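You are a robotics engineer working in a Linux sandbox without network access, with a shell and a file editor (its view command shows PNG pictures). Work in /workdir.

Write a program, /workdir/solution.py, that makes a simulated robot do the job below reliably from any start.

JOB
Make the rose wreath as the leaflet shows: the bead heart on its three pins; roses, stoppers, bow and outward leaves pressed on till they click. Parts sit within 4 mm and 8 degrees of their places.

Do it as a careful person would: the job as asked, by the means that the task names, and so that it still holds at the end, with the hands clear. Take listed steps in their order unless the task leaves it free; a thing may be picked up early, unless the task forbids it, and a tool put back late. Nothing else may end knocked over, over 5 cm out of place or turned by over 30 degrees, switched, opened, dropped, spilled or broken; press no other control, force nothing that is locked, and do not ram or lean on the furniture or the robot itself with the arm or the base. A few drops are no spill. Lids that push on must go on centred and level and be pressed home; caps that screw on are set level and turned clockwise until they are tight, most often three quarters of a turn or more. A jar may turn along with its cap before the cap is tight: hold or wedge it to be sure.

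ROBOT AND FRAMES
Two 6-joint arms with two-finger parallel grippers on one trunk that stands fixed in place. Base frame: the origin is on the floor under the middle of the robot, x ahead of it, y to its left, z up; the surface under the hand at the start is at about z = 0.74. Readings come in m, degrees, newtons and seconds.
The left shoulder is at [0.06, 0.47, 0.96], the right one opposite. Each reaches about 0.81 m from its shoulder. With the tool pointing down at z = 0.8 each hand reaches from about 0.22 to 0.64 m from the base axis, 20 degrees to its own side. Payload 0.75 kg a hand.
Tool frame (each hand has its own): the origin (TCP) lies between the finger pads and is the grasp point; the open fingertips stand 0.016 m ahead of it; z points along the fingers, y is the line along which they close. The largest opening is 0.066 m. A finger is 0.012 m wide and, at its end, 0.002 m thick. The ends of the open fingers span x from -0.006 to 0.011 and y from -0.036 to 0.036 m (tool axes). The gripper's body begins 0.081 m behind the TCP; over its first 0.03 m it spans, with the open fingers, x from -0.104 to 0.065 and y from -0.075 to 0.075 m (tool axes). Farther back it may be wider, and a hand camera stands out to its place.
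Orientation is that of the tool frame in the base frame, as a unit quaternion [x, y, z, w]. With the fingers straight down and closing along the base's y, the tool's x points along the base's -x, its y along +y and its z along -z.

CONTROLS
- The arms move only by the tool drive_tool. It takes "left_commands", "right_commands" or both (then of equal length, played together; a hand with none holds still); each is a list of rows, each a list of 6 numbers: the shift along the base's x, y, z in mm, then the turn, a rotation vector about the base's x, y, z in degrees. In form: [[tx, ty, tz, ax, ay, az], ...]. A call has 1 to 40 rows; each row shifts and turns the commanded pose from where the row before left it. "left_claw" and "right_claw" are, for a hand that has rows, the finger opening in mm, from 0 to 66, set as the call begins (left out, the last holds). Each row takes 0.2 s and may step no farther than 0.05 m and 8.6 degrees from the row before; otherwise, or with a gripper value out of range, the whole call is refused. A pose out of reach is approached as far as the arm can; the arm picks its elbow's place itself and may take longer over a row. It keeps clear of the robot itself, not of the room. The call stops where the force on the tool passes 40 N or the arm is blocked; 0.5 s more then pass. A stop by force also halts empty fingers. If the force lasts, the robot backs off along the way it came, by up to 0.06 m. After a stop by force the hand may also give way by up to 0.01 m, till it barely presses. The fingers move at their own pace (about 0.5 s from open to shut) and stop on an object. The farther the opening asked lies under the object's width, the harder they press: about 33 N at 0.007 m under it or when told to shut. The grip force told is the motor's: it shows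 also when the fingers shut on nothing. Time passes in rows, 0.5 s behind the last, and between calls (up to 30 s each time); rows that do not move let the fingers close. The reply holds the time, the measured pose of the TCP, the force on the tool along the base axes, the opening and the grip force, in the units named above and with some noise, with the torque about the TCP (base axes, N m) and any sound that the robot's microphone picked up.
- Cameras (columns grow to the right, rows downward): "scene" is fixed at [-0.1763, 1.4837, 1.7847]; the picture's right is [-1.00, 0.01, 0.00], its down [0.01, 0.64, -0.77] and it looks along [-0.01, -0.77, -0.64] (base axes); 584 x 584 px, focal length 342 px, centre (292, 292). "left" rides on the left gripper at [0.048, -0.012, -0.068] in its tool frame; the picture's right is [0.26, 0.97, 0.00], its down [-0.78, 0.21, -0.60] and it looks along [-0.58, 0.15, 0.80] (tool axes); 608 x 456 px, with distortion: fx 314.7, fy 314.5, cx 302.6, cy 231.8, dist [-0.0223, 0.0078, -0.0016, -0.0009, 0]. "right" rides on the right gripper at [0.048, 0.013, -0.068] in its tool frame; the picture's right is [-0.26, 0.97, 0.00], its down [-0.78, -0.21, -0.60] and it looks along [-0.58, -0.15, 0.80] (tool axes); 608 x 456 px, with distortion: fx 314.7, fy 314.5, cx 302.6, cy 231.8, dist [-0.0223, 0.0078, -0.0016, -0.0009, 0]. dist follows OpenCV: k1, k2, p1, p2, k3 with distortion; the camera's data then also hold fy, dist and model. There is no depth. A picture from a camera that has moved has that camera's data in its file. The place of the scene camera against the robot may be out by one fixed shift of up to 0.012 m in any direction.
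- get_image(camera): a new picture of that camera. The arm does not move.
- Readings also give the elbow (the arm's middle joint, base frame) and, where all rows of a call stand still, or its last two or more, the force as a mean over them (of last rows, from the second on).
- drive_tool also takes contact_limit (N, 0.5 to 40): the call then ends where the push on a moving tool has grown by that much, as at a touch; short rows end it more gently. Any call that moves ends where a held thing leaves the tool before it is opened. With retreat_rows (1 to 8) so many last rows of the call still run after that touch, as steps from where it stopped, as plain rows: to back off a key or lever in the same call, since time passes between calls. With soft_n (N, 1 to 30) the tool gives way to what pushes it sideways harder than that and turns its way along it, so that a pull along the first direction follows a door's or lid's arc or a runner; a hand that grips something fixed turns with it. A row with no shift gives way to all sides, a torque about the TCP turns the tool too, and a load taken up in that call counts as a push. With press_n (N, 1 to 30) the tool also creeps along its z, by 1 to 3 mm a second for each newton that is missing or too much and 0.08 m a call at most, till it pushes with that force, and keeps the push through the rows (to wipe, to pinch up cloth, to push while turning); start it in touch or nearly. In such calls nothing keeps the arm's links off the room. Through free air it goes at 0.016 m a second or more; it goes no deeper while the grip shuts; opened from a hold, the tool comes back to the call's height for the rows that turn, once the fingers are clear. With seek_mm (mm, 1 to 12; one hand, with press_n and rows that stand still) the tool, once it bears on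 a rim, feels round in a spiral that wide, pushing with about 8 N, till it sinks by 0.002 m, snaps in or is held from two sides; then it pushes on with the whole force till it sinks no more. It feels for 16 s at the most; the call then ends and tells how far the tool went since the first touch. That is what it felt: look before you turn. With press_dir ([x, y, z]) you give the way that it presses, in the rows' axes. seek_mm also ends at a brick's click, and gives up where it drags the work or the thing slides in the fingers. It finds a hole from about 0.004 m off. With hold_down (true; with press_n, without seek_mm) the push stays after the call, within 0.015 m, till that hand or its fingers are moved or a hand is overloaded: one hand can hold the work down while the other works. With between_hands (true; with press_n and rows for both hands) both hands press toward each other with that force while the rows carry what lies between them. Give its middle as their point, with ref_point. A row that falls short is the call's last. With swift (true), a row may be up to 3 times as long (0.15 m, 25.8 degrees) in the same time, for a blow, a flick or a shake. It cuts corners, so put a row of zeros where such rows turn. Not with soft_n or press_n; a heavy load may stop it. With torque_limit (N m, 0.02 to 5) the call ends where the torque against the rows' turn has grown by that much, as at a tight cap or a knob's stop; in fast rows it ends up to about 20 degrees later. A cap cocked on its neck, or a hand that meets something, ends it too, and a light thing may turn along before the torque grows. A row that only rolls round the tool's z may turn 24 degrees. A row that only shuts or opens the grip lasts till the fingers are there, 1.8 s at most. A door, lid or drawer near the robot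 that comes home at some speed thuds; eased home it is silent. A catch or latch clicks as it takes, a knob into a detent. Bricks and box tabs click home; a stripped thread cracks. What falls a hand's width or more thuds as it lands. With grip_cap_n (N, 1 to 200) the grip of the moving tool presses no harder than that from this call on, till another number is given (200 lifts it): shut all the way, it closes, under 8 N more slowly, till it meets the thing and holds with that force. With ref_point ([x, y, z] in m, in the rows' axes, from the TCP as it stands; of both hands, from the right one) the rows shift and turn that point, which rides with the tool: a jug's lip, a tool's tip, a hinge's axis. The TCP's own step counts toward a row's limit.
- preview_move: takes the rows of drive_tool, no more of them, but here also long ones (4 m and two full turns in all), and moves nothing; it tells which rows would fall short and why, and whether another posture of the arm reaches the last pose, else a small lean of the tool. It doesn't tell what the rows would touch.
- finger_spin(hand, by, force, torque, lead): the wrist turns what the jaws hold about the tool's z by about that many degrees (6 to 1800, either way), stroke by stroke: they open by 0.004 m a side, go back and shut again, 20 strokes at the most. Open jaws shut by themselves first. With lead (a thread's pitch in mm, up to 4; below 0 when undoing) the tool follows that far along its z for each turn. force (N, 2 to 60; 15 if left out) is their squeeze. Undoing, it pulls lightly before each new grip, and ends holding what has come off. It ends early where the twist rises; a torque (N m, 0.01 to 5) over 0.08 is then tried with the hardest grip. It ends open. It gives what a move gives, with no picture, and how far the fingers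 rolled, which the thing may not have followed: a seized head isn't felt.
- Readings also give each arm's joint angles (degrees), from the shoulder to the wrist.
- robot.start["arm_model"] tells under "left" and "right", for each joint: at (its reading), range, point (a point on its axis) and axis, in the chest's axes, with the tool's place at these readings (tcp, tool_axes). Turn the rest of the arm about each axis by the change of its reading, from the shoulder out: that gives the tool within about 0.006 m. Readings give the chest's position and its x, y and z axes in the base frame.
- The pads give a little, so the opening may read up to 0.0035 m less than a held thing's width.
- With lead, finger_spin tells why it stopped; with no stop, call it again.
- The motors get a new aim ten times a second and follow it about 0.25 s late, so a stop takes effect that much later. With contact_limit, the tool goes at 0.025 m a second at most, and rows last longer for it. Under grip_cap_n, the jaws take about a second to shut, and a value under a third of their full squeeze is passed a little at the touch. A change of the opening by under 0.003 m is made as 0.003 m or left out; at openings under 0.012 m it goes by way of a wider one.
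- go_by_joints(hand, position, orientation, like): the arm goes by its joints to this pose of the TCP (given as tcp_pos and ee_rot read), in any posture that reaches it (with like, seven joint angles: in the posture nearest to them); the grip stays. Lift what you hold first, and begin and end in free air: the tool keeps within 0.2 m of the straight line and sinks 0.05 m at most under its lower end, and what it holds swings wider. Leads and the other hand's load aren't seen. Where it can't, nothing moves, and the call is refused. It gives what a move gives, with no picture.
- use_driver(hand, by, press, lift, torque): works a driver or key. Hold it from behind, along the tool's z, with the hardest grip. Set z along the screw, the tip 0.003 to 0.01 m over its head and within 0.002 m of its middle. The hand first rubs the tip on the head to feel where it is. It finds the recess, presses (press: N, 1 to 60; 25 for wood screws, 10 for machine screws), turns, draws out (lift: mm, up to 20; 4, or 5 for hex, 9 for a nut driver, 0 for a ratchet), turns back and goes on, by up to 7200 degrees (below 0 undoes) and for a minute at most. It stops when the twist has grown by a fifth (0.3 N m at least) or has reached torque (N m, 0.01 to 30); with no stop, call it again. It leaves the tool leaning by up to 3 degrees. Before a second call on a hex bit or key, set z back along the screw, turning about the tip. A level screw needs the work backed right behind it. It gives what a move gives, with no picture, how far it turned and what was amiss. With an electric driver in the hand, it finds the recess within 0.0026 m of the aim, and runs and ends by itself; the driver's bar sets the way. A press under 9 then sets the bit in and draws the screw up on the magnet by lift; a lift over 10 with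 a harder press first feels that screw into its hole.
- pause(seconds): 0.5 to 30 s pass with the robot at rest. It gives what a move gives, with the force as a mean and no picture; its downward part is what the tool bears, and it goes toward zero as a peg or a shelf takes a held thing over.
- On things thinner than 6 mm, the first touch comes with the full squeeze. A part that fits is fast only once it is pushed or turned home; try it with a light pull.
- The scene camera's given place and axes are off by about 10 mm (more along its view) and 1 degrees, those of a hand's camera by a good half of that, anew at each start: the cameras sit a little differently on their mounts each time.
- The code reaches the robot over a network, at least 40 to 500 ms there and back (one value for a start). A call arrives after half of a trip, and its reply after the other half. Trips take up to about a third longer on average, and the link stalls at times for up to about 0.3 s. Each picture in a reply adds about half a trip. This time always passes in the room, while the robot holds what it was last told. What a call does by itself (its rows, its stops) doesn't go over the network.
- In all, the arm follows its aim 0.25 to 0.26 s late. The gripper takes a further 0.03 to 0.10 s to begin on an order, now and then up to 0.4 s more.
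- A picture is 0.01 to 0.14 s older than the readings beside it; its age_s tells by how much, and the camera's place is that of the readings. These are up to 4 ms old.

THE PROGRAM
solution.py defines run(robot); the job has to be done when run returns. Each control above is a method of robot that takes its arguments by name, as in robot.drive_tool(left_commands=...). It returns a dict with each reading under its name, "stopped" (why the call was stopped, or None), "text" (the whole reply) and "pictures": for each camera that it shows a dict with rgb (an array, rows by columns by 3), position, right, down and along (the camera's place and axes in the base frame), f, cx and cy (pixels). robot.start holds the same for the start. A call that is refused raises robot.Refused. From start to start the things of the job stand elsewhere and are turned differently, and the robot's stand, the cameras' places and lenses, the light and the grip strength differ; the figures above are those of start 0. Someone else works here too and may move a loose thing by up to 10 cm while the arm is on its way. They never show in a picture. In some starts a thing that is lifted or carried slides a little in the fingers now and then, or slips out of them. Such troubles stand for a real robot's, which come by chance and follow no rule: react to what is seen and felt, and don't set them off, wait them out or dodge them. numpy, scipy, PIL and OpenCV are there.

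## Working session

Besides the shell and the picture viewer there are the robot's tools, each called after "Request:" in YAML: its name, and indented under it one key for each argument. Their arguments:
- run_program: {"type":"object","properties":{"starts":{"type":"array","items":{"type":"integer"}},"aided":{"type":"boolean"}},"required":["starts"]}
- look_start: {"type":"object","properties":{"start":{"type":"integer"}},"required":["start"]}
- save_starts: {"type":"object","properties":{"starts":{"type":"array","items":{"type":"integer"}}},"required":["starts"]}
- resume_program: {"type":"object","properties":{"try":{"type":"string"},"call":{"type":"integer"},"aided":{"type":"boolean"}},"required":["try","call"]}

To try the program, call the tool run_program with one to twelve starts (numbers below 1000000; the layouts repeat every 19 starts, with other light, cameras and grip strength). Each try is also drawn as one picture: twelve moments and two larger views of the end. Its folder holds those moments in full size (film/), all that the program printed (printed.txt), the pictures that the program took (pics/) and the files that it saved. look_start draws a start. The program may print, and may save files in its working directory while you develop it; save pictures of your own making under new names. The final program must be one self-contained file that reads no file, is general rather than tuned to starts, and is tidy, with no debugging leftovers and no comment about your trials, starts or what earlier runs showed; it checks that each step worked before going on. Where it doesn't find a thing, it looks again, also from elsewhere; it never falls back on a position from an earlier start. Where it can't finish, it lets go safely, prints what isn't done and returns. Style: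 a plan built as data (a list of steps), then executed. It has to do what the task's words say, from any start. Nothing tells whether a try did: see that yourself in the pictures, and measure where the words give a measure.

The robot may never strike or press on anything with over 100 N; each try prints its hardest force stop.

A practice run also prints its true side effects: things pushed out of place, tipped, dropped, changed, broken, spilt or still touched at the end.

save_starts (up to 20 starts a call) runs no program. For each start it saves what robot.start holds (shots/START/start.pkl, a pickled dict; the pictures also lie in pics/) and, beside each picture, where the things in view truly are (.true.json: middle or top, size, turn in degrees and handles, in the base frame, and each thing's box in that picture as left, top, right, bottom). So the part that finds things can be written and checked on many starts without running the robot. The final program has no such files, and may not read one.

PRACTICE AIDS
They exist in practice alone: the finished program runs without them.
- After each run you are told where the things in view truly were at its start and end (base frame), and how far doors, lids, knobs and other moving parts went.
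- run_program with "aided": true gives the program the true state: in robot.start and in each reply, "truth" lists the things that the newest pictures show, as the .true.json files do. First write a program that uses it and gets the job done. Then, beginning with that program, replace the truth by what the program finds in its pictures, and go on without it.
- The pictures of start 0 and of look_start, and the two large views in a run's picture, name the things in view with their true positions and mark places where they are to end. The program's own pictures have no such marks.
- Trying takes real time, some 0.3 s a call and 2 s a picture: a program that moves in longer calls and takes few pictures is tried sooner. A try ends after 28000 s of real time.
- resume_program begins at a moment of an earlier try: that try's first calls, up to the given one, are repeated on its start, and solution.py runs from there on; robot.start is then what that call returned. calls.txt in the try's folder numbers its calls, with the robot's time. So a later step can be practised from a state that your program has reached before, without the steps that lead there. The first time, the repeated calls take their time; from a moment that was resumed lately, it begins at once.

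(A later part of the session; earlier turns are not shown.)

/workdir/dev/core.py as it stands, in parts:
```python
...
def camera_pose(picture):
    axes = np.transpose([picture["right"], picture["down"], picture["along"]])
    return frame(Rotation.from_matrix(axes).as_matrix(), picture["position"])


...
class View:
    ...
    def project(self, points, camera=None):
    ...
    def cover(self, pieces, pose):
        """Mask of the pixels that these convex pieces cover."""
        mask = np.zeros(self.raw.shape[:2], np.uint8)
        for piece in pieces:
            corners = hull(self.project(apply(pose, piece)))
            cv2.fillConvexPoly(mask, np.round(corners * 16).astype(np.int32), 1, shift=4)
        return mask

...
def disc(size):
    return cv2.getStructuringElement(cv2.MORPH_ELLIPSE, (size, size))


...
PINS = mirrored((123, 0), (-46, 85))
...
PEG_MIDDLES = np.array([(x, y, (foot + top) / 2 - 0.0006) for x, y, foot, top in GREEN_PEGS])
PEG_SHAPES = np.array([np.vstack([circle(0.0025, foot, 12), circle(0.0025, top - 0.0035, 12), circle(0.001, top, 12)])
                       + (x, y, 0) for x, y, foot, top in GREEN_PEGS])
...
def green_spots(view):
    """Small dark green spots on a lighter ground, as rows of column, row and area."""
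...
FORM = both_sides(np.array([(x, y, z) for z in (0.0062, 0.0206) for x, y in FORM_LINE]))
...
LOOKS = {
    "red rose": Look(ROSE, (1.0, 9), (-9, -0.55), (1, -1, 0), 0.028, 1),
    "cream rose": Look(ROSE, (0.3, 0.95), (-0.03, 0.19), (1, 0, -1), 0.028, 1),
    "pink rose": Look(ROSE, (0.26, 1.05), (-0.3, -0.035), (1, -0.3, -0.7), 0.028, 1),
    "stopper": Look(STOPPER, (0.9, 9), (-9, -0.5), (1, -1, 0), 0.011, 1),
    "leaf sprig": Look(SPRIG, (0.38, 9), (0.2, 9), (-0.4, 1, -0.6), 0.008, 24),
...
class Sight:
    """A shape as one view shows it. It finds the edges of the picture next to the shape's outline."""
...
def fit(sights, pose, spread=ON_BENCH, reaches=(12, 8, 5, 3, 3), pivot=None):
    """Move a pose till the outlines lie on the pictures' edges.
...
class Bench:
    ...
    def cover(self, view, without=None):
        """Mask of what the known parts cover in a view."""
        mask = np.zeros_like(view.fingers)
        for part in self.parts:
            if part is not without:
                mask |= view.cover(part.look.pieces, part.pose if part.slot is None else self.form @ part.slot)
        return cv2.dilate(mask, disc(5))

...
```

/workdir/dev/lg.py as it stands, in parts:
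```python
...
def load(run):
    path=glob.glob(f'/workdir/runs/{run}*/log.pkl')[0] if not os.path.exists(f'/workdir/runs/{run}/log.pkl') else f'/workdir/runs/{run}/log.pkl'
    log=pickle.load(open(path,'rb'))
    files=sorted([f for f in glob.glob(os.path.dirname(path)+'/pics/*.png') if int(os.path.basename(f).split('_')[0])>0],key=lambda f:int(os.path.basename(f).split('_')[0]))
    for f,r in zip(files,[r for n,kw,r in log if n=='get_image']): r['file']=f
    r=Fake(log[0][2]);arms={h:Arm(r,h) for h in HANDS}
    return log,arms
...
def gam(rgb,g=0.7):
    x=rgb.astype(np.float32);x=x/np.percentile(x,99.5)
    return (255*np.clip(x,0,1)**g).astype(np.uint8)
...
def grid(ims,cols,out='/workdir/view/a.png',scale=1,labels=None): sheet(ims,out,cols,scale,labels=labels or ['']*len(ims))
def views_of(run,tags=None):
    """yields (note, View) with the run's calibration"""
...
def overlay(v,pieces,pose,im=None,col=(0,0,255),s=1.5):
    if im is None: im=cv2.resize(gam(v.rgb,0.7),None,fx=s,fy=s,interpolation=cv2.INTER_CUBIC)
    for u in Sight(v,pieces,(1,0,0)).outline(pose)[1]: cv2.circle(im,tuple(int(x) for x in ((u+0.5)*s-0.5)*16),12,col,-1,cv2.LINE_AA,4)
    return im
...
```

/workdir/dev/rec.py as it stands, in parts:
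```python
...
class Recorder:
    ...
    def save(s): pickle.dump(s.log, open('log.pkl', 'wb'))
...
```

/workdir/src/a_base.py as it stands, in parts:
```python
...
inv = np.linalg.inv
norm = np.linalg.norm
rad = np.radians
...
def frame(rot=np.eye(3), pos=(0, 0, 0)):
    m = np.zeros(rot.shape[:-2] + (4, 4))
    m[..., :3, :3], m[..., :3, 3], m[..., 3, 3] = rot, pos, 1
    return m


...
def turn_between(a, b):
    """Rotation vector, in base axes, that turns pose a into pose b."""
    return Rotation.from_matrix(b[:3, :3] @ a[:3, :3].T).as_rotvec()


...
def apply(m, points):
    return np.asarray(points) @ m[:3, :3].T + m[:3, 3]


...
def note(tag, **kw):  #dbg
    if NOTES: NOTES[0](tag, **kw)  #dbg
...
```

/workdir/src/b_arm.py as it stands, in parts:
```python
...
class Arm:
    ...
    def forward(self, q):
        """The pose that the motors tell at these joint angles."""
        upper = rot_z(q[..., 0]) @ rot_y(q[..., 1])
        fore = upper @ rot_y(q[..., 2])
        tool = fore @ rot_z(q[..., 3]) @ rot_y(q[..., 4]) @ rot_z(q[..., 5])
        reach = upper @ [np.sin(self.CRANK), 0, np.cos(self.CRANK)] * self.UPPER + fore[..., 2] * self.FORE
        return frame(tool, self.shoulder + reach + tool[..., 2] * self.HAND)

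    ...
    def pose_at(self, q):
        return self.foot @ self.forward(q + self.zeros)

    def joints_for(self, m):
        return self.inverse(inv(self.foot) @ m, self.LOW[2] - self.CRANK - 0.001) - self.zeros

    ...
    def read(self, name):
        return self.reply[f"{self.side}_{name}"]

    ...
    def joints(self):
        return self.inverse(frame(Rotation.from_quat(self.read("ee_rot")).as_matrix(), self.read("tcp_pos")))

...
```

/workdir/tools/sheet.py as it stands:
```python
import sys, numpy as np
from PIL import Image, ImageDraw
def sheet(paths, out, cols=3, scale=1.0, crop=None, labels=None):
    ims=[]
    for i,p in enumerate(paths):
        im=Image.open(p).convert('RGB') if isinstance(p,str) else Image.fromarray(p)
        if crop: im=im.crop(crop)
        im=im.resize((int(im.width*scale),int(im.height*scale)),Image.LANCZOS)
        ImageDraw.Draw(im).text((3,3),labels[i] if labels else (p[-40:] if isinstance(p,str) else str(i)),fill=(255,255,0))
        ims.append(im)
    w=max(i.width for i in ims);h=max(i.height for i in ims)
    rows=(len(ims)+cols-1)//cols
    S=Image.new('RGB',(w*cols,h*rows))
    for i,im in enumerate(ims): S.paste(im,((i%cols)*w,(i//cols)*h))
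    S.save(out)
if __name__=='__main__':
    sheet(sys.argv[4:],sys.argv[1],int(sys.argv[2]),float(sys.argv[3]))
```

View /workdir/view/a.png

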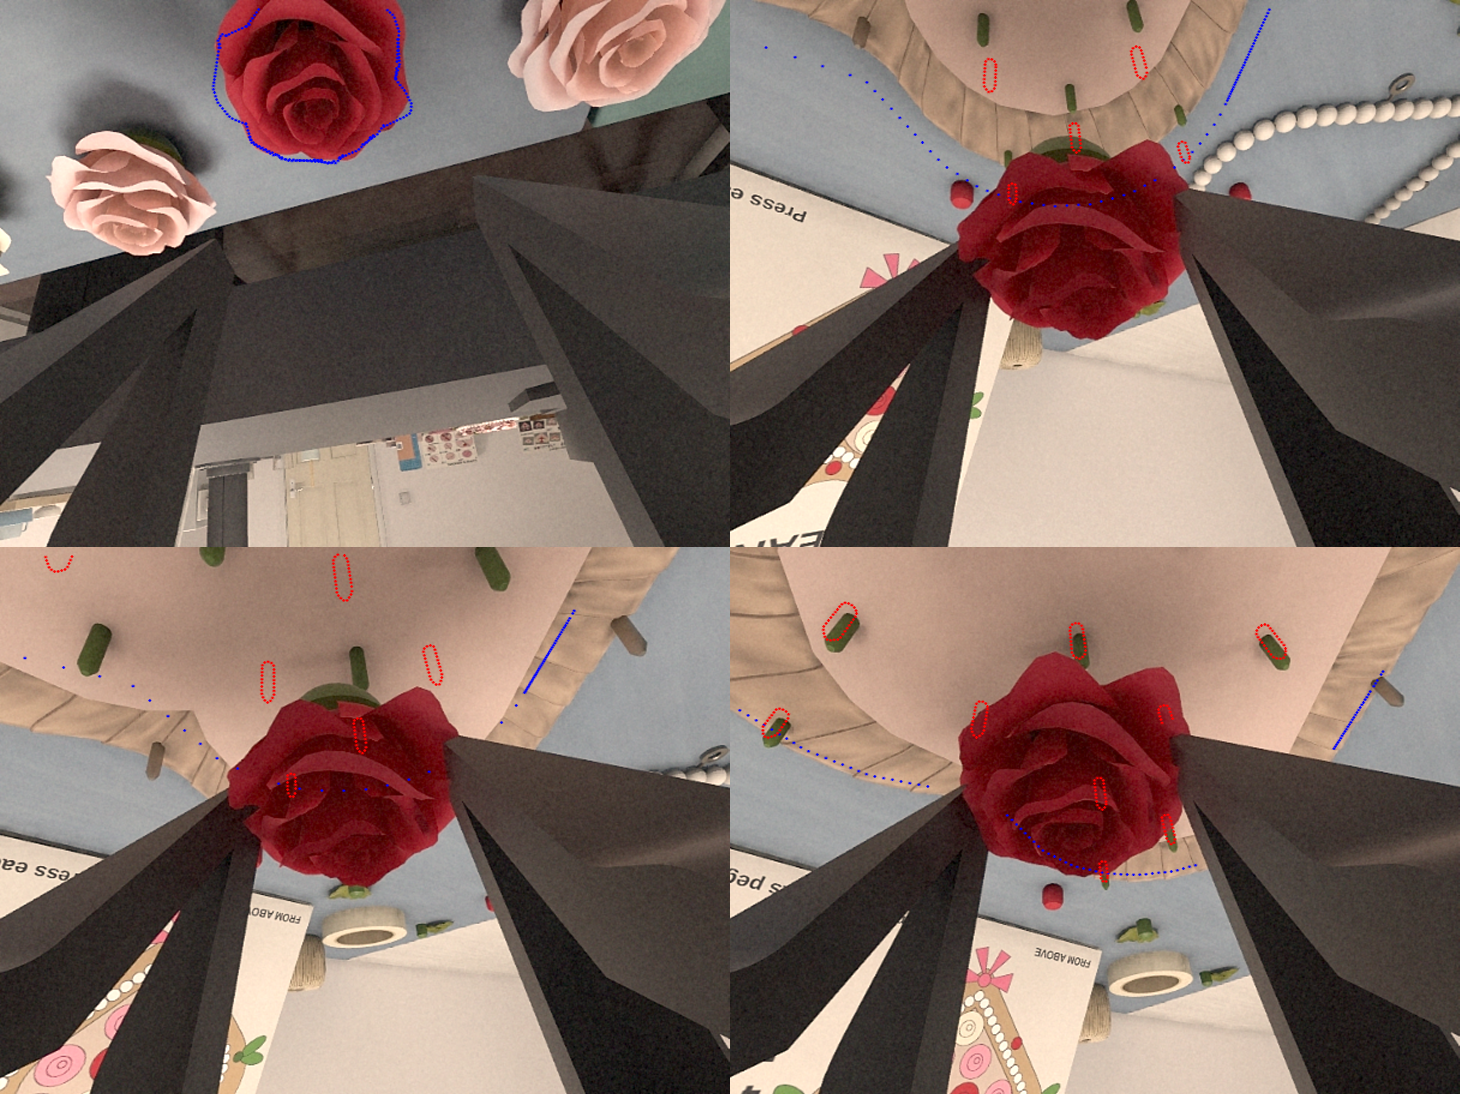

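```bash
cd /workdir && cat > dev/an43.py <<'E'
from lg import *
log,arms=load('014_start11')
for n,kw,r in log:
    if r.get('n') in list(range(198,206))+list(range(330,335)):
        if n=='drive_tool': print(r['n'],len(kw['right_commands']),r['clock'],r['right_tcp_pos'],r['right_joint angles'],r['stopped'])
        else:
            p=r['pictures']['right'];print(r['n'],{k:v for k,v in p.items() if k in('age_s','position','along')},r['file'][-16:],[k for k in r])
E
cd dev && python3 an43.py; grep -n "calib" ../runs/014_start11/out.txt; sed -n 200,206p ../runs/014_start11/calls.txt | cut -c1-200
```

```text
198 6 459.4 [0.5306, -0.2403, 0.769] [25.8, 37.1, 0.0, 98.0, 1.7, 20.2, -7.5] None
199 5 461.1 [0.5301, -0.2402, 0.7686] [25.9, 37.2, 0.0, 98.0, 1.5, 20.4, -7.4] None
200 {'position': array([ 0.4628, -0.2658,  0.8097]), 'along': array([ 0.8195,  0.3031, -0.4864]), 'age_s': 0.079} cs/238_right.png ['stopped', 'taken', 'truth', 'pictures', 'n', 'file']
201 18 465.6 [0.4204, 0.0949, 0.9006] [58.2, 65.4, 0.0, 14.4, -2.6, 77.5, -3.4] None
202 {'position': array([0.3736, 0.0412, 0.9435]), 'along': array([ 0.573 ,  0.6435, -0.5075]), 'age_s': 0.082} cs/240_right.png ['stopped', 'taken', 'truth', 'pictures', 'n', 'file']
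203 7 467.7 [0.417, 0.0889, 0.8601] [58.2, 55.8, 0.0, 41.5, -2.9, 57.9, -3.2] None
204 {'position': array([0.3702, 0.0335, 0.9007]), 'along': array([ 0.5765,  0.6641, -0.4759]), 'age_s': 0.106} cs/242_right.png ['stopped', 'taken', 'truth', 'pictures', 'n', 'file']
205 17 472.1 [0.5298, -0.2383, 0.8009] [26.3, 33.1, 0.0, 97.7, -0.5, 24.7, -5.0] None
330 {'position': array([ 0.4776, -0.2708,  0.8275]), 'along': array([ 0.6756,  0.3358, -0.6564]), 'age_s': 0.103} cs/377_right.png ['stopped', 'taken', 'truth', 'pictures', 'n', 'file']
331 17 775.4 [0.4208, 0.0443, 0.9104] [56.5, 60.6, 0.0, 20.0, -4.9, 87.4, 0.7] None
332 {'position': array([0.3726, 0.0042, 0.9648]), 'along': array([ 0.5894,  0.4804, -0.6495]), 'age_s': 0.092} cs/379_right.png ['stopped', 'taken', 'truth', 'pictures', 'n', 'file']
333 7 777.5 [0.4176, 0.0348, 0.8568] [55.8, 53.2, 0.0, 44.6, -3.8, 69.1, -0.3] None
334 {'position': array([ 0.3708, -0.0081,  0.911 ]), 'along': array([ 0.5721,  0.5131, -0.6398]), 'age_s': 0.096} cs/381_right.png ['stopped', 'taken', 'truth', 'pictures', 'n', 'file']
2:calib left 8 0.13 [3.81, 0.16, -0.13] [-0.33, -0.05, -0.05, 0.0, 0.04, 0.31, -0.14, -0.19, -0.16]
3:calib right 18 0.18 [-3.18, 2.26, 5.82] [-0.13, 0.28, 0.08, -0.85, 0.62, -1.33, 5.02, -1.45, -3.89]
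200 461.2 s get_image
201 465.6 s drive_tool
202 465.7 s get_image
203 467.7 s drive_tool
204 467.8 s get_image
205 472.1 s drive_tool
206 474.0 s drive_tool
```

```bash
cd /workdir/runs/014_start11 && ls pics | sed -n 100,140p | tr '\n' ' '; echo; for f in 240 242; do cat pics/${f}_right.json | tr -d '\n ' | cut -c1-600; echo; done; grep -n -A22 "call 193" out.txt | cut -c1-200
```

```text
1044_left.png 1046_left.json 1046_left.png 1057_left.json 1057_left.png 1059_left.json 1059_left.png 1065_left.json 1065_left.png 1068_right.json 1068_right.png 1071_right.json 1071_right.png 1074_right.json 1074_right.png 1077_right.json 1077_right.png 107_right.json 107_right.png 1081_right.json 1081_right.png 1084_left.json 1084_left.png 1088_left.json 1088_left.png 1090_left.json 1090_left.png 1092_left.json 1092_left.png 109_right.json 109_right.png 1103_left.json 1103_left.png 1105_left.json 1105_left.png 1111_left.json 1111_left.png 1114_left.json 1114_left.png 1116_left.json 1116_left.png 
{"position":[0.3736,0.0412,0.9435],"right":[-0.733,0.6794,0.0339],"down":[0.3665,0.3526,0.861],"along":[0.573,0.6435,-0.5075],"f":314.7,"cx":302.6,"cy":231.8,"fy":314.5,"dist":[-0.0223,0.0078,-0.0016,-0.0009,0],"model":"radial","age_s":0.082}

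{"position":[0.3702,0.0335,0.9007],"right":[-0.7418,0.6697,0.0359],"down":[0.3426,0.3323,0.8788],"along":[0.5765,0.6641,-0.4759],"f":314.7,"cx":302.6,"cy":231.8,"fy":314.5,"dist":[-0.0223,0.0078,-0.0016,-0.0009,0],"model":"radial","age_s":0.106}

41:red rose [30.0, 27.0] right from [546.0, -238.0] cost 2.8 lean 27.0 via None call 193
42-   inspect [-0.93, -0.69] 0.84 225
43-   at [-1.04, 0.5, -1.14] 1
44-   shut [-1.45, -1.22, 0.49] [0.66, -0.65, -0.38] 0.67 w 43.1 g 31.7 grip [12.82, 0.43, 30.29]
45-   held [0.46, 0.29, -0.09] [-0.39, 0.62, -0.22] q 0.5 w 43.1
46-   held [0.22, -0.08, -0.07] [0.1, 0.23, -0.14] q 0.56 w 43.1
47-   form [3.97, -2.82] 0.21 q 0.18 298
48-   form [12.48, 0.78] -0.01 q 0.14 325
49-   form [9.48, 4.72] 0.86 q 0.18 330
50-   form [-7.6, 10.35] 1.03 q 0.16 314
51-   form [-14.36, -0.98] 1.09 q 0.17 223
52-   form [-2.23, -12.22] 0.85 q 0.11 220
53-   form [6.62, -10.39] 0.85 q 0.22 248
54-red rose: the form is no longer where it was
55-TROUBLE the form is no longer where it was call 204 [(None, '', 0.0431, [0.417, 0.096, 0.868])]
56-   form [-0.44, 0.08] 0.7 q 0.87 835
57-survey {'red rose': [[538.0, -236.0], [274.0, -304.0]], 'cream rose': [[624.0, -248.0], [266.0, -152.0], [356.0, -258.0]], 'pink rose': [[444.0, -234.0], [250.0, -228.0], [458.0, -340.0], [268.0, -
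58-red rose [30.0, 27.0] right from [274.0, -304.0] cost 4.01 lean 27.0 via None call 226
59-   inspect [0.39, -1.21] 0.44 173
60-   inspect [0.39, -1.21] 0.44 173
61-red rose: the red rose is no longer where it was
62-TROUBLE the red rose is no longer where it was call 230 [(None, '', 0.0601, [0.275, -0.304, 0.828])]
63-   form [0.06, -0.1] 0.78 q 0.86 710
```

```bash
cd /workdir && cat > dev/an42.py <<'E'
from lg import *
V,arms,form=views_of('014_start11',('carried',))
ims=[];labs=[]
for v in V:
    if v.n in (202,204,332,334,365,367):
        s=0.8
        im=cv2.resize(gam(v.rgb,0.7),None,fx=s,fy=s,interpolation=cv2.INTER_AREA)
        im=overlay(v,FORM,form,im,s=s);im=overlay(v,list(PEG_SHAPES),form,im,(255,0,0),s=s)
        ims.append(im);labs.append(str(v.n));print(v.n,np.degrees(v.joints),v.camera[:3,3],v.camera[:3,2])
grid(ims,3,labels=labs)
E
cd dev && python3 an42.py
```

```text
202 [58.1382 63.4583 18.2571 -2.5362 75.4895 -3.3465] [0.3765 0.0487 0.9445] [ 0.5134  0.7134 -0.4769]
204 [58.0738 55.582  42.0009 -2.8401 57.5453 -3.2426] [0.3742 0.0426 0.9022] [ 0.5352  0.7181 -0.445 ]
332 [56.4576 59.6825 21.8101 -4.9125 86.5389  0.7675] [0.3757 0.0107 0.9638] [ 0.526   0.5681 -0.6329]
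334 [55.7591 52.8927 45.2769 -3.7438 68.7243 -0.3703] [0.3743 0.0005 0.9104] [ 0.5233  0.5857 -0.619 ]
365 [ 52.9348  60.8816  17.1395   4.0389  90.7467 -30.2424] [ 0.405  -0.014   0.9753] [ 0.1877  0.7732 -0.6057]
367 [ 52.8985  58.1533  37.8972   4.5902  74.3307 -33.0238] [ 0.4035 -0.0154  0.8956] [ 0.1772  0.7623 -0.6225]
```

View /workdir/view/a.png

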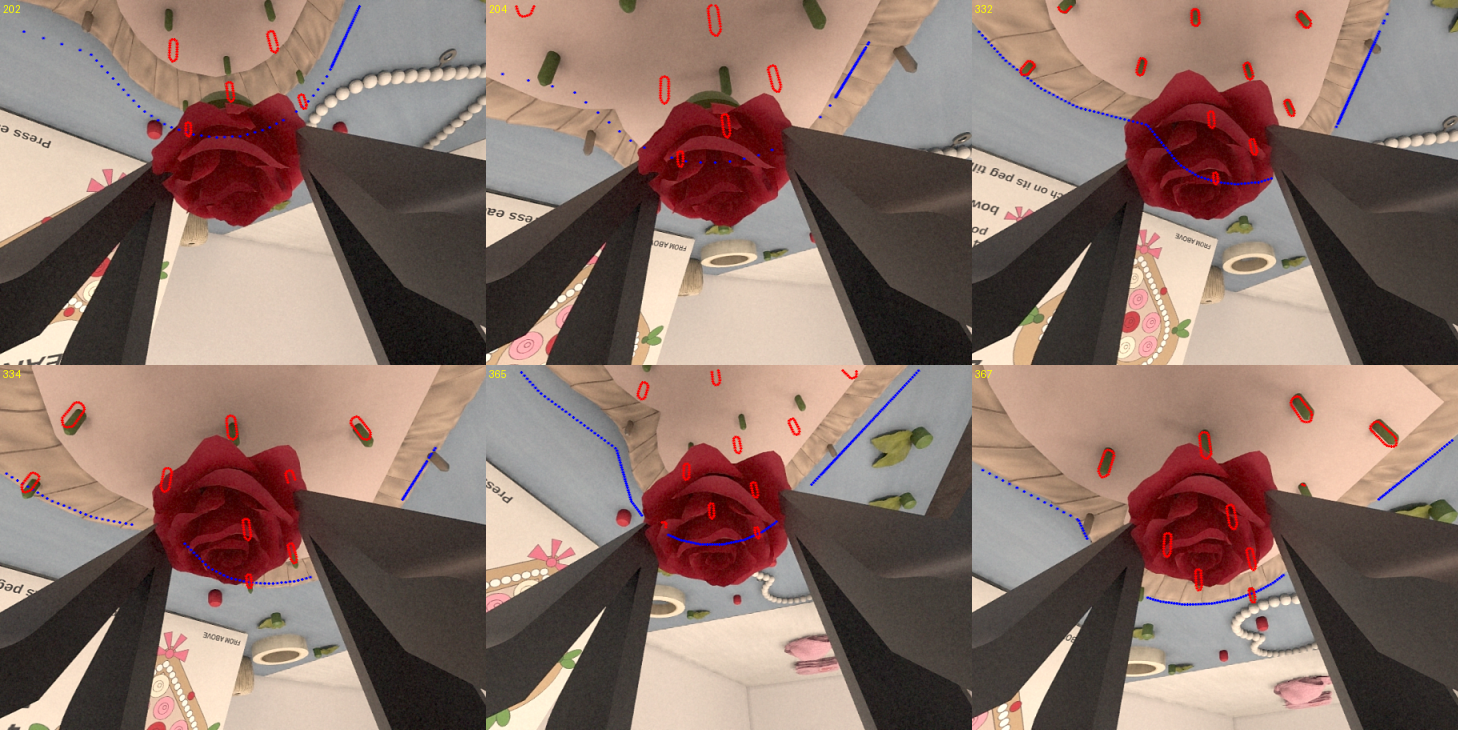

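```bash
cd /workdir && cat > dev/an43.py <<'E'
from lg import *
import collections
for run in ['014_start11','014_start8','014_start1','014_start9','014_start16','014_start19']:
    log,arms=load(run);last=None;rows=[];tag=None
    for n,kw,r in log:
        if n=='drive_tool': last=r;lkw=kw
        elif n=='note': tag=kw['tag']
        elif n=='get_image' and last:
            c,p=next(iter(r['pictures'].items()));a=arms[c];a.reply=last
            t=camera_pose(p)@inv(a.told_mount);t0=a.forward(a.joints)
            rows.append((r['n'],tag,norm((t-t0)[:3,3])*1e3,np.degrees(norm(turn_between(t,t0))),last[c+'_joint angles'][3],p['age_s']))
    d=np.array([x[2] for x in rows]);print(run,len(d),np.percentile(d,[50,75,90,97,100]).round(2))
    print('  ',[(x[0],x[1][:3],round(x[2],1),round(x[3],2),x[4]) for x in rows if x[2]>0.35][:40])
E
cd dev && python3 an43.py | sed 's/np.float64//g' | cut -c1-1500
```

```text
014_start11 375 [0.49 1.09 1.59 1.95 2.98]Traceback (most recent call last):
  File "/workdir/dev/an43.py", line 13, in <module>
    print('  ',[(x[0],x[1][:3],round(x[2],1),round(x[3],2),x[4]) for x in rows if x[2]>0.35][:40])
                      ~~~~^^^^
TypeError: 'NoneType' object is not subscriptable
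```

```bash
cd /workdir/dev && sed -i 's/tag=None/tag="cal"/; s/x\[2\]>0.35\]\[:40\]/x[2]>1.6][:12]/' an43.py && python3 an43.py | sed 's/np.float64//g' | cut -c1-600; python3 - <<'E'
from lg import *
log,arms=load('014_start11')
for n,kw,r in log:
    if r.get('n') in (201,203,364,366):
        print(r['n'],np.round(kw['right_commands'],1)[-9:], {k:v for k,v in r.items() if k.startswith('right') or k in('notes','stopped')})
E
```

```text
014_start11 375 [0.49 1.09 1.59 1.95 2.98]
   [(44, 'cal', (1.7), (0.09), 33.8), (79, 'hov', (2.1), (0.09), 120.6), (103, 'hov', (2.0), (0.06), 120.6), (126, 'hov', (1.9), (0.08), 112.9), (150, 'hov', (2.3), (0.11), 120.6), (173, 'hov', (1.9), (0.1), 114.3), (230, 'hov', (1.8), (0.08), 120.4), (277, 'hov', (2.1), (0.02), 120.4), (300, 'hov', (1.8), (0.16), 113.8), (365, 'car', (3.0), (0.35), 13.9), (399, 'car', (1.7), (0.02), 14.5), (463, 'shu', (1.6), (0.12), 48.0)]
014_start8 235 [0.63 1.09 1.49 1.93 2.21]
   [(26, 'cal', (2.0), (0.18), 31.2), (140, 'hov', (1.6), (0.15), 90.8), (223, 'hov', (1.9), (0.18), 99.7), (227, 'shu', (1.6), (0.12), 101.0), (275, 'shu', (1.7), (0.21), 122.3), (301, 'car', (2.0), (0.22), 72.9), (343, 'car', (1.7), (0.21), 39.0), (369, 'hov', (2.0), (0.22), 33.4), (376, 'shu', (1.9), (0.19), 40.7), (381, 'car', (2.2), (0.24), 12.3), (512, 'car', (1.8), (0.09), 40.9), (514, 'car', (2.0), (0.24), 57.1)]
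014_start1 159 [0.68 0.9  1.74 2.08 2.17]
   [(28, 'cal', (1.8), (0.19), 41.6), (133, 'hov', (1.7), (0.09), 127.1), (137, 'shu', (1.7), (0.19), 131.4), (154, 'hov', (1.9), (0.11), 126.7), (161, 'shu', (1.8), (0.22), 131.5), (178, 'hov', (2.0), (0.16), 118.0), (182, 'shu', (2.1), (0.12), 121.6), (203, 'hov', (2.1), (0.18), 101.3), (207, 'shu', (1.8), (0.14), 104.7), (370, 'car', (2.2), (0.17), 71.9), (468, 'hov', (1.8), (0.13), 81.2), (472, 'shu', (2.1), (0.08), 83.0)]
014_start9 160 [0.81 1.19 1.81 2.24 2.47]
   [(24, 'cal', (2.1), (0.09), 23.9), (26, 'cal', (2.4), (0.08), 28.4), (28, 'cal', (1.9), (0.12), 85.1), (80, 'lef', (2.1), (0.18), 39.0), (82, 'hov', (2.2), (0.03), 137.7), (87, 'shu', (2.2), (0.15), 142.1), (272, 'hov', (1.8), (0.03), 123.4), (277, 'shu', (1.8), (0.04), 126.6), (279, 'car', (2.3), (0.04), 87.1), (352, 'car', (1.9), (0.13), 14.5), (354, 'car', (1.8), (0.07), 32.7), (367, 'lef', (2.2), (0.11), 37.3)]
014_start16 245 [0.65 1.14 2.08 2.37 3.21]
   [(24, 'cal', (2.2), (0.06), 45.2), (26, 'cal', (2.7), (0.14), 33.1), (28, 'cal', (2.0), (0.04), 101.3), (38, 'cal', (1.7), (0.11), 58.8), (58, 'hov', (2.3), (0.09), 129.4), (62, 'shu', (2.5), (0.14), 130.4), (79, 'hov', (2.7), (0.13), 148.8), (113, 'car', (2.2), (0.17), 60.2), (115, 'car', (1.9), (0.17), 74.3), (127, 'lef', (2.2), (0.16), 74.2), (129, 'hov', (2.0), (0.15), 107.4), (136, 'shu', (2.2), (0.16), 108.9)]
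014_start19 301 [0.48 0.94 1.31 1.92 2.59]
   [(32, 'cal', (1.8), (0.09), 34.5), (34, 'cal', (1.9), (0.2), 34.5), (36, 'cal', (1.7), (0.18), 50.3), (74, 'car', (1.6), (0.22), 43.1), (92, 'hov', (2.3), (0.18), 108.3), (116, 'hov', (2.3), (0.17), 108.5), (139, 'hov', (2.0), (0.07), 113.3), (162, 'hov', (2.1), (0.08), 113.3), (186, 'hov', (2.6), (0.15), 108.3), (210, 'hov', (2.5), (0.17), 108.3), (233, 'hov', (2.2), (0.1), 113.3), (257, 'hov', (2.2), (0.12), 108.3)]
201 [[-14.7  30.6   6.6  -0.1  -0.    2.7]
 [-17.9  28.7   6.6  -0.1  -0.    2.7]
 [-20.9  26.5   6.6  -0.1  -0.    2.6]
 [-23.7  24.    6.7  -0.1  -0.    2.6]
 [-26.2  21.    6.6  -0.1  -0.    2.6]
 [  0.2   0.4  -0.8   0.1  -0.    0. ]
 [  0.    0.    0.    0.    0.    0. ]
 [  0.    0.    0.    0.    0.    0. ]
 [  0.    0.    0.    0.    0.    0. ]] {'stopped': None, 'right_tcp_pos': [0.4204, 0.0949, 0.9006], 'right_ee_rot': [-0.502, 0.842, 0.071, 0.186], 'right_ft_force': [1.4, 2.9, -0.6], 'right_mean force': [0.89, 1.5, -1.08], 'right_wrist_torque': [-0.06, -0.01, 0.01], 'right_grip_width': 0.0431, 'right_grasp_force': 32.3, 'right_joint angles': [58.2, 65.4, 0.0, 14.4, -2.6, 77.5, -3.4], 'right_elbow': [0.2169, -0.2171, 1.0309], "right joints allow a turn about the tool's z of": [170.0, -170.0]}
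203 [[ -0.4   0.5  -4.9   0.3  -0.3   0.5]
 [ -1.5  -1.2  -5.2   0.3  -0.3   0.5]
 [ -0.9   0.2 -19.    0.5  -0.2  -0.2]
 [ -0.9   0.3 -19.4   0.4  -0.2   0.2]
 [  0.    0.    0.    0.    0.    0. ]
 [  0.    0.    0.    0.    0.    0. ]
 [  0.    0.    0.    0.    0.    0. ]] {'stopped': None, 'right_tcp_pos': [0.417, 0.0889, 0.8601], 'right_ee_rot': [-0.505, 0.835, 0.078, 0.202], 'right_ft_force': [-4.5, -9.0, -0.2], 'right_mean force': [-1.58, -3.1, -0.49], 'right_wrist_torque': [0.02, 0.03, 0.02], 'right_grip_width': 0.0431, 'right_grasp_force': 32.0, 'right_joint angles': [58.2, 55.8, 0.0, 41.5, -2.9, 57.9, -3.2], 'right_elbow': [0.209, -0.231, 1.0789], "right joints allow a turn about the tool's z of": [170.0, -170.0]}
364 [[-13.8  28.8   7.1  -0.1   0.2   4.5]
 [-16.8  27.2   7.1  -0.1   0.1   4.5]
 [-19.5  25.2   7.2  -0.1   0.1   4.6]
 [-22.1  23.    7.2  -0.1   0.1   4.6]
 [-24.6  20.1   7.1  -0.1   0.1   4.7]
 [  0.4   0.5  -1.3   0.1  -0.   -0. ]
 [  0.    0.    0.    0.    0.    0. ]
 [  0.    0.    0.    0.    0.    0. ]
 [  0.    0.    0.    0.    0.    0. ]] {'stopped': None, 'right_tcp_pos': [0.4242, 0.0376, 0.9233], 'right_ee_rot': [-0.663, 0.741, 0.054, 0.092], 'right_ft_force': [-0.8, -0.5, 1.1], 'right_wrist_torque': [0.04, -0.02, -0.04], 'right_grip_width': 0.0434, 'right_grasp_force': 31.7, 'right_joint angles': [53.1, 62.3, 0.0, 13.9, 4.0, 92.3, -30.0], 'right_elbow': [0.2361, -0.2361, 1.0471], 'right hand out of reach, approached as far as the arm can': 'row 13 (row 13: the arm is stretched; short by 0.006 m and 1.0 degrees)', "right joints allow a turn about the tool's z of": [200.0, -140.0]}
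366 [[ -2.2  -0.6 -10.7   0.1  -0.1   0.7]
 [ -1.3   0.7 -19.2  -0.1   0.1   0.5]
 [ -2.4  -0.8 -32.6  -1.1   0.9   0.4]
 [ -1.4   0.6 -19.1  -0.2   0.1   0.3]
 [  0.    0.    0.    0.    0.    0. ]
 [  0.    0.    0.    0.    0.    0. ]
 [  0.    0.    0.    0.    0.    0. ]] {'stopped': None, 'right_tcp_pos': [0.42, 0.0336, 0.84], 'right_ee_rot': [-0.673, 0.734, 0.053, 0.076], 'right_ft_force': [-0.8, -1.7, 2.1], 'right_mean force': [-0.4, -0.75, 1.06], 'right_wrist_torque': [-0.02, 0.02, 0.0], 'right_grip_width': 0.0434, 'right_grasp_force': 32.0, 'right_joint angles': [53.0, 58.4, 0.0, 37.3, 4.5, 74.6, -32.9], 'right_elbow': [0.2319, -0.241, 1.0658], "right joints allow a turn about the tool's z of": [200.0, -140.0]}
```

```bash
cd /workdir && cat > dev/an44.py <<'E'
from lg import *
for run in ['014_start11','014_start16','014_start9','014_start1']:
    log,arms=load(run);last=None;D={'left':[],'right':[]};tag=''
    for n,kw,r in log:
        if n=='drive_tool': last=r;lkw=kw
        elif n=='note': tag=kw['tag']
        elif n=='get_image' and last:
            c,p=next(iter(r['pictures'].items()));a=arms[c];a.reply=last
            T=frame(Rotation.from_quat(a.read('ee_rot')).as_matrix(),a.read('tcp_pos'))
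            D[c].append((T,camera_pose(p),a.forward(a.joints),tag))
    for c in D:
        T,C,F=[np.array([d[i] for d in D[c]]) for i in range(3)]
        y=(C-T)[:,:3,3].ravel()
        A=T[:,:3,:3].reshape(-1,3);m=np.linalg.lstsq(A,y,rcond=None)[0];r1=(y-A@m).reshape(-1,3)
        B=np.c_[A,np.tile(np.eye(3),(len(T),1))];mb=np.linalg.lstsq(B,y,rcond=None)[0];r2=(y-B@mb).reshape(-1,3)
        print(run,c,len(T),'rigid',(m*1e3).round(2),r1.std(0)*1e3,'start',arms[c].told_mount[:3,3]*1e3,'| +b',(mb*1e3).round(2),r2.std(0)*1e3,'fk',abs(F-T)[:,:3,3].max()*1e3)
        Rm=np.swapaxes(T[:,:3,:3],1,2)@C[:,:3,:3];rv=Rotation.from_matrix(Rm@arms[c].told_mount[:3,:3].T).as_rotvec();print('    rot',np.degrees(rv.mean(0)),np.degrees(rv.std(0)))
E
cd dev && python3 an44.py
```

```text
014_start11 left 165 rigid [ 47.51 -12.92 -68.82] [0.2409 0.2994 0.1398] start [ 47.8614 -13.2769 -68.8123] | +b [ 47.55 -12.59 -67.81  -0.27  -0.48   1.03] [0.1762 0.1517 0.1379] fk 4.440892098500626e-13
    rot [-0.0208 -0.0002 -0.0183] [0.0479 0.0472 0.0432]
014_start11 right 210 rigid [ 47.11  12.27 -67.46] [0.3904 0.3248 0.292 ] start [ 46.6031  12.473  -67.4613] | +b [ 47.51  12.58 -67.91   0.93  -0.14  -0.4 ] [0.1643 0.1721 0.2782] fk 3.3306690738754696e-13
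    rot [-0.0134  0.0026 -0.0102] [0.0532 0.0549 0.0462]
014_start16 left 101 rigid [ 48.14 -12.95 -68.67] [0.3198 0.2648 0.1694] start [ 48.2669 -12.9082 -68.3405] | +b [ 47.93 -12.71 -67.58  -0.5   -0.29   1.09] [0.1704 0.1774 0.1632] fk 3.3306690738754696e-13
    rot [-0.0172  0.0022 -0.0046] [0.051  0.0567 0.0482]
014_start16 right 144 rigid [ 47.2   12.11 -67.51] [0.4524 0.3457 0.2187] start [ 46.4976  11.6043 -67.6445] | +b [ 47.57  12.54 -67.8    0.82  -0.65  -0.31] [0.1819 0.2312 0.211 ] fk 0.06360168196183069
    rot [-0.0198  0.0165 -0.0218] [0.0902 0.0576 0.0442]
014_start9 left 83 rigid [ 47.59 -12.42 -68.98] [0.2357 0.2931 0.2052] start [ 47.7819 -12.3093 -68.8794] | +b [ 47.55 -12.56 -67.82  -0.28   0.48   1.16] [0.1496 0.1739 0.2069] fk 2.220446049250313e-13
    rot [ 0.046  -0.0025 -0.0157] [0.061  0.051  0.0463]
014_start9 right 77 rigid [ 48.27  12.48 -67.65] [0.4398 0.4105 0.2569] start [ 48.5157  11.6757 -67.1584] | +b [ 47.48  12.52 -67.84  -0.71  -0.86  -0.34] [0.1527 0.1939 0.2251] fk 4.440892098500626e-13
    rot [-0.0065 -0.0238 -0.0049] [0.052  0.0562 0.0451]
014_start1 left 53 rigid [ 47.29 -12.3  -68.8 ] [0.2529 0.3228 0.1783] start [ 47.248  -12.4271 -68.8262] | +b [ 47.51 -12.58 -67.79   0.34   0.45   1.08] [0.1425 0.1675 0.181 ] fk 3.3306690738754696e-13
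    rot [-0.0249 -0.0109  0.0176] [0.0627 0.056  0.051 ]
014_start1 right 106 rigid [ 47.84  12.91 -67.54] [0.378  0.2809 0.1779] start [ 48.3357  12.9481 -67.578 ] | +b [ 47.51  12.57 -67.89  -0.98   0.3   -0.4 ] [0.1704 0.1667 0.1763] fk 3.3306690738754696e-13
    rot [-0.0447  0.0278  0.0039] [0.0651 0.0578 0.0484]
```

```bash
cd /workdir && cat > dev/an45.py <<'E'
from lg import *
for run in ['014_start11','014_start16','014_start9']:
    log,arms=load(run)
    for c,a in arms.items():
        Q=[];P=[]
        for n,kw,r in log:
            if n=='drive_tool' and c+'_commands' in kw:
                q=rad(np.delete(r[c+'_joint angles'],2));Q.append(q);P.append(r[c+'_tcp_pos'])
        Q=np.array(Q);P=np.array(P);a.reply=log[0][2];j=a.joints
        sg=np.sign(j/rad(np.delete(a.read('joint angles'),2)))
        d=a.forward(Q*sg)[:,:3,3]-P
        print(run,c,sg,d.mean(0)*1e3,d.std(0)*1e3,a.shoulder, log[0][2]['chest position'])
V,arms,form=views_of('014_start11',('carried',))
for v in V:
    if v.n in (202,204,334,365):
        best=(0,)
        sp=green_spots(v)[:,:2];P=apply(form,PEG_MIDDLES);a=v.arm
        rng=np.random.default_rng(0);dq=rng.normal(size=(60000,6))*rad([0.5,8,16,0.3,8,0.3])
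        C=a.pose_at(v.joints+dq)@a.mount
        def sc(c):
            px=v.project(P,c);return np.exp(-(norm(px[:,None]-sp,axis=2).min(0)/10)**2).sum()
        S=np.array([sc(c) for c in C]);
        for i in np.argsort(-S)[:3]: print(v.n,len(sp),S[i].round(1),np.degrees(dq[i]).round(1),((C[i]-v.camera)[:3,3]*1e3).round())
E
cd dev && python3 an45.py
```

```text
014_start11 left [-1.  1.  1.  1.  1. -1.] [0.9366 3.5361 0.0345] [24.2915 25.9979  0.2934] [0.0601 0.4701 0.96  ] [0.0001, 0.0001, 0.96]
014_start11 right [1. 1. 1. 1. 1. 1.] [0.0603 0.111  0.0315] [0.2633 0.2434 0.303 ] [ 0.0601 -0.4699  0.96  ] [0.0001, 0.0001, 0.96]
014_start16 left [-1.  1.  1. -1.  1. -1.] [ 0.2061 -0.1112  0.2483] [0.2702 0.2355 0.3017] [0.0602 0.4699 0.9602] [0.0002, -0.0001, 0.9602]
014_start16 right [1. 1. 1. 1. 1. 1.] [ 0.1623 -0.0994  0.1987] [0.2762 0.246  0.3006] [ 0.0602 -0.4701  0.9602] [0.0002, -0.0001, 0.9602]
014_start9 left [-1.  1.  1.  1.  1. -1.] [ 0.2275 -2.199   0.0519] [29.6569 36.0725  0.3045] [0.0601 0.47   0.96  ] [0.0001, 0.0, 0.96]
014_start9 right [1. 1. 1. 1. 1. 1.] [ 0.0577 -0.0465  0.0022] [0.2803 0.2638 0.3473] [ 0.0601 -0.47    0.96  ] [0.0001, 0.0, 0.96]
202 10 3.8 [-0.1 -3.9  5.1  0.1 -3.9  0.1] [ 2.  1. 14.]
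202 10 3.8 [ 0.2 -3.3  3.6 -0.4 -2.5  0.1] [-0.  1. 17.]
202 10 3.8 [ 0.1 -4.7  6.4 -0.3 -4.5  0.3] [ 0.  1. 16.]
204 13 3.1 [ 0.7 -9.1 17.2 -0.2 14.6  0.4] [-53. -70.   4.]
204 13 3.0 [ 0.6 -5.2 12.1 -0.3 15.5 -0.2] [-45. -60.  -9.]
204 13 2.9 [ 1.3 -8.2 17.2 -0.  11.8  0.2] [-55. -62.  -6.]
334 14 5.1 [ 0.1 -0.6  1.9 -0.5 -1.2  0.2] [-1. -2. -4.]
334 14 4.9 [-0.   1.1 -2.5  0.1  2.6 -0.1] [0. 0. 2.]
334 14 4.9 [ -0.2   6.3 -13.    0.3  10.7   0.1] [4. 4. 5.]
365 14 2.8 [ 0.  -9.2 22.8 -0.4  1.   0.6] [-29. -37. -17.]
365 14 2.8 [ 1.5 -4.6 25.1 -0.2 -5.1  0.1] [-37. -24. -75.]
365 14 2.7 [-0.4 -7.5 19.2 -0.   3.6  0.4] [-25. -38. -16.]/workdir/dev/an45.py:10: RuntimeWarning: divide by zero encountered in divide
  sg=np.sign(j/rad(np.delete(a.read('joint angles'),2)))
```

```bash
cd /workdir && cat > dev/an46.py <<'E'
from lg import *
rows=[]
for run in ['014_start11','014_start8','014_start16','014_start1']:
    V,arms,form=views_of(run,('carried',));log,_=load(run);R={r.get('n'):(kw,r) for n,kw,r in log}
    for v in V:
        if v.note['kind']=='bead heart':continue
        hid=cv2.dilate(v.cover(LOOKS[v.note['kind']].pieces,v.tool@v.note['grip']),disc(15))
        f=fit([Sight(v,FORM,LOOKS['form'].mix,hid)],form,np.array([0.003,0.003,1e-5,1e-4,1e-4,0.01]),(20,12,8,5,3,3))
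        kw,r=R[v.n-1];c=v.arm.side;mf=r.get(c+'_mean force')
        rows.append((run[9:],v.n,c[0],r[c+'_joint angles'][3],round(np.degrees(v.joints[2]),1),round(f.quality,2),f.seen,None if mf is None else round(norm(np.array(mf)-r[c+'_ft_force']),1),any('reach' in k for k in r)))
pickle.dump(rows,open('/tmp/rows.pkl','wb'))
for r in sorted(rows,key=lambda r:r[3])[:75]: print(*r,end=' | ')
print();print([r for r in rows if r[3]>45 and r[5]<0.6])
E
cd dev && python3 an46.py | sed 's/np.float64//g'
```

```text
8 341 r 11.7 15.1 0.5 167 None True | 8 255 r 12.1 16.5 0.94 111 2.2 False | 8 381 r 12.3 15.5 0.82 23 None True | 16 380 r 12.7 17.3 0.86 39 None True | 8 146 r 13.3 13.3 0.86 48 None True | 8 379 r 13.3 12.6 0.63 105 1.3 False | 11 714 r 13.6 11.2 0.86 85 1.3 False | 11 1139 l 13.6 11.2 0.0 0 None True | 11 577 r 13.7 16.6 0.5 149 None True | 1 475 r 13.8 11.2 0.84 69 None True | 11 365 r 13.9 17.1 0.57 117 None True | 11 202 r 14.4 18.3 0.46 60 1.6 False | 11 399 r 14.5 17.4 0.12 56 None True | 8 559 l 14.6 14.7 0.62 19 None True | 1 563 l 14.7 13.3 0.72 9 None True | 11 495 r 14.8 17.5 0.32 28 2.2 False | 8 639 r 14.9 11.2 0.75 17 None True | 8 230 r 15.0 16.6 0.91 112 0.6 False | 11 529 r 15.1 11.2 0.75 317 0.6 False | 11 680 r 15.4 15.9 0.05 51 None True | 8 606 r 15.4 11.2 0.75 17 None True | 11 611 r 15.5 12.9 0.9 65 0.7 False | 8 199 r 15.7 15.6 0.95 143 1.5 False | 16 166 r 15.9 18.8 0.85 38 1.0 False | 16 280 r 15.9 18.2 0.91 194 2.2 False | 11 647 r 16.1 17.2 0.13 129 None True | 11 908 r 16.4 14.4 0.2 145 None True | 1 385 l 16.6 16.8 0.84 83 None True | 11 789 r 17.4 19.6 0.68 73 5.5 False | 11 332 r 20.0 21.8 0.85 103 0.9 False | 1 588 r 20.5 22.3 0.86 127 1.3 False | 8 847 r 21.0 20.5 0.8 136 0.4 False | 11 822 r 22.0 23.7 0.88 81 4.7 False | 8 67 r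 22.7 24.0 0.87 79 0.8 False | 16 65 r 23.4 25.5 0.88 121 2.2 False | 1 266 r 25.2 24.3 0.85 72 5.1 False | 1 209 r 25.6 25.1 0.92 213 2.0 False | 8 232 r 26.8 27.6 0.91 114 1.4 False | 16 542 r 28.8 28.4 0.82 36 1.7 False | 1 291 r 29.3 28.9 0.84 69 1.0 False | 11 649 r 29.9 29.9 0.82 89 0.5 False | 8 672 l 30.7 30.1 0.0 0 2.3 False | 8 674 l 30.8 30.0 0.68 24 2.7 False | 1 118 r 30.8 30.3 0.81 31 0.6 False | 11 716 r 32.1 31.6 0.86 57 1.4 False | 11 910 r 32.3 32.2 0.72 170 2.5 False | 11 531 r 32.7 31.9 0.71 232 1.0 False | 8 641 r 33.1 32.8 0.71 27 1.2 False | 8 561 l 33.4 32.7 0.68 25 2.0 False | 8 608 r 34.5 34.3 0.72 27 0.7 False | 11 579 r 35.2 35.2 0.8 90 1.6 False | 11 497 r 35.3 35.7 0.2 10 3.5 False | 1 316 r 35.7 35.4 0.84 63 1.1 False | 8 148 r 35.8 36.0 0.67 11 0.9 False | 1 565 l 36.7 36.6 0.78 25 0.5 False | 11 367 r 37.3 37.9 0.89 112 1.5 False | 8 463 l 37.6 37.2 0.8 22 0.8 False | 11 613 r 37.9 37.7 0.51 67 1.7 False | 16 168 r 38.0 38.8 0.73 12 0.7 False | 1 139 r 38.1 37.8 0.9 64 1.0 False | 11 843 r 38.2 38.6 0.83 153 2.7 False | 8 125 l 38.2 37.9 0.92 87 1.4 False | 16 282 r 38.3 38.7 0.88 133 1.9 False | 1 477 r 38.4 38.5 0.67 24 1.9 False | 11 1141 l 38.8 38.3 0.68 26 0.6 False | 8 88 r 38.8 39.3 0.89 117 0.7 False | 16 484 l 38.9 38.9 0.89 81 0.6 False | 8 343 r 39.0 39.1 0.67 187 1.0 False | 8 69 r 39.6 40.2 0.82 71 0.5 False | 1 68 r 39.9 39.6 0.88 127 2.2 False | 16 329 r 40.1 41.2 0.86 69 1.2 False | 8 178 r 40.5 40.9 0.94 151 3.0 False | 16 232 r 40.6 39.8 0.88 106 0.7 False | 8 512 l 40.9 41.3 0.8 27 1.3 False | 8 201 r 41.4 41.3 0.83 92 0.4 False | 
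[('11', 963, 'r', 63.2, (63.1), (0.47), 14, (1.5), False), ('8', 401, 'r', 53.5, (53.2), (0.51), 9, (0.9), False), ('16', 587, 'l', 112.6, (112.8), (0.56), 12, (0.2), False), ('16', 701, 'r', 66.3, (66.2), (0.59), 93, (0.6), False), ('16', 703, 'r', 73.7, (73.6), (0.59), 110, (4.9), False), ('1', 293, 'r', 52.7, (52.4), (0.53), 10, (2.2), False), ('1', 318, 'r', 56.2, (55.9), (0.51), 9, (1.3), False), ('1', 523, 'l', 59.6, (60.0), (0.0), 0, (0.9), False)]
```

```bash
cd /workdir && cat > dev/an47.py <<'E'
from lg import *
V,arms,form=views_of('014_start11',('carried',))
v=[v for v in V if v.n==204][0]
px=(np.array([(549,68),(725,80),(816,12),(628,3),(590,142),(905,58)],float)-(486,0))/0.8
K=np.array([[v.focal[0],0,v.centre[0]],[0,v.focal[1],v.centre[1]],[0,0,1]])
pins=np.array([(x,y,0.032) for x,y in PINS]);res=[]
for g in itertools.permutations(range(11),4):
  for p in [(0,1),(0,2)]:
    P=apply(form,np.vstack([PEG_MIDDLES[list(g)],pins[list(p)]]))
    ok,r,t=cv2.solvePnP(P,px,K,None,flags=cv2.SOLVEPNP_SQPNP)
    e=norm(cv2.projectPoints(P,r,t,K,None)[0][:,0]-px,axis=1).mean()
    res.append((e,g,p,inv(frame(cv2.Rodrigues(r)[0],t[:,0]))))
res.sort(key=lambda x:x[0])
for e,g,p,C in res[:3]: print(e,g,p,C[:3,3],C[:3,2],np.degrees(v.arm.joints_for(C@inv(v.arm.mount))))
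print(v.camera[:3,3],v.camera[:3,2],np.degrees(v.joints))
E
cd dev && python3 an47.py; python3 - <<'E'
from PIL import Image
import json
a=[Image.open(f'/workdir/runs/014_start11/pics/{n}_right.png') for n in (240,242)]
im=Image.new('RGB',(1216,456));im.paste(a[0],(0,0));im.paste(a[1],(608,0));im.save('/workdir/view/a.png')
E
```

```text
2.1239203124730133 (2, 1, 10, 0) (0, 2) [0.3615 0.1325 0.6705] [ 0.5618 -0.7254  0.3977] [  65.7366  104.5118   23.2744 -146.6812  140.6057  -95.9945]
2.7977845094950973 (3, 0, 9, 1) (0, 1) [0.3654 0.0254 0.8796] [ 0.5312  0.7224 -0.4426] [57.7531 50.887  55.5459 -1.6956 48.5534 -4.4783]
24.114273882087485 (5, 1, 4, 7) (0, 2) [ 0.5108 -0.0193  0.6803] [-0.3619  0.3386  0.8686] [  33.4182   96.7233   23.2744   99.1479  115.7142 -122.1917]
[0.3742 0.0426 0.9022] [ 0.5352  0.7181 -0.445 ] [58.0738 55.582  42.0009 -2.8401 57.5453 -3.2426]
```

View /workdir/view/a.png

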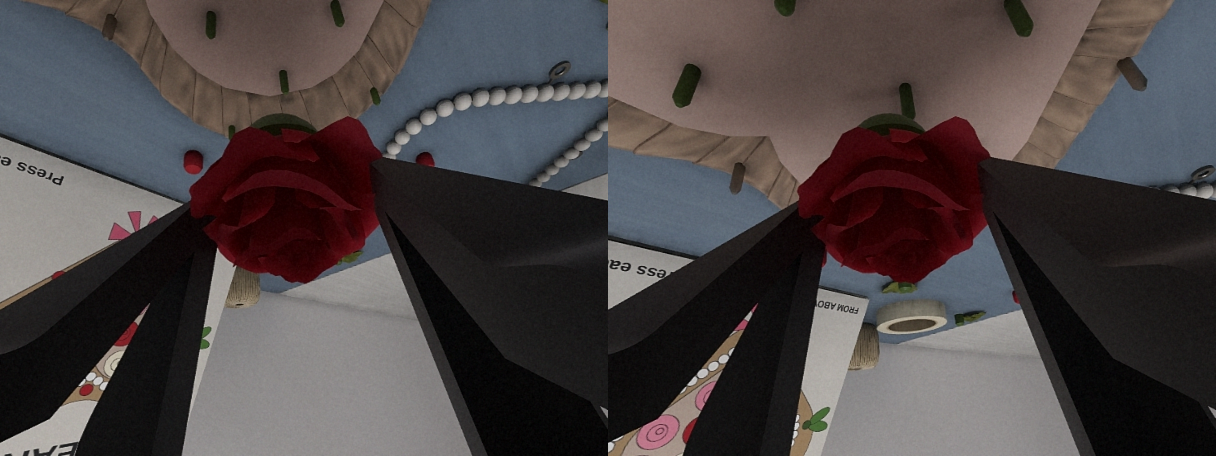

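```bash
cd /workdir && cp solution.py /tmp/solution_014.py && cp -r src /tmp/src_014 && cat > solution.py <<'E'
import numpy as np
def run(robot):
    for i in range(8):
        p=robot.get_image(camera='right')['pictures']['right']
        print('pic',p['position'],p['age_s'])
        if i>=2:
            r=robot.drive_tool(right_commands=[[0.0]*6]*1)
            print(r['clock'],r['right_tcp_pos'],r['right_joint angles'],r['right_ft_force'])
E
```

```text
(no output)
```

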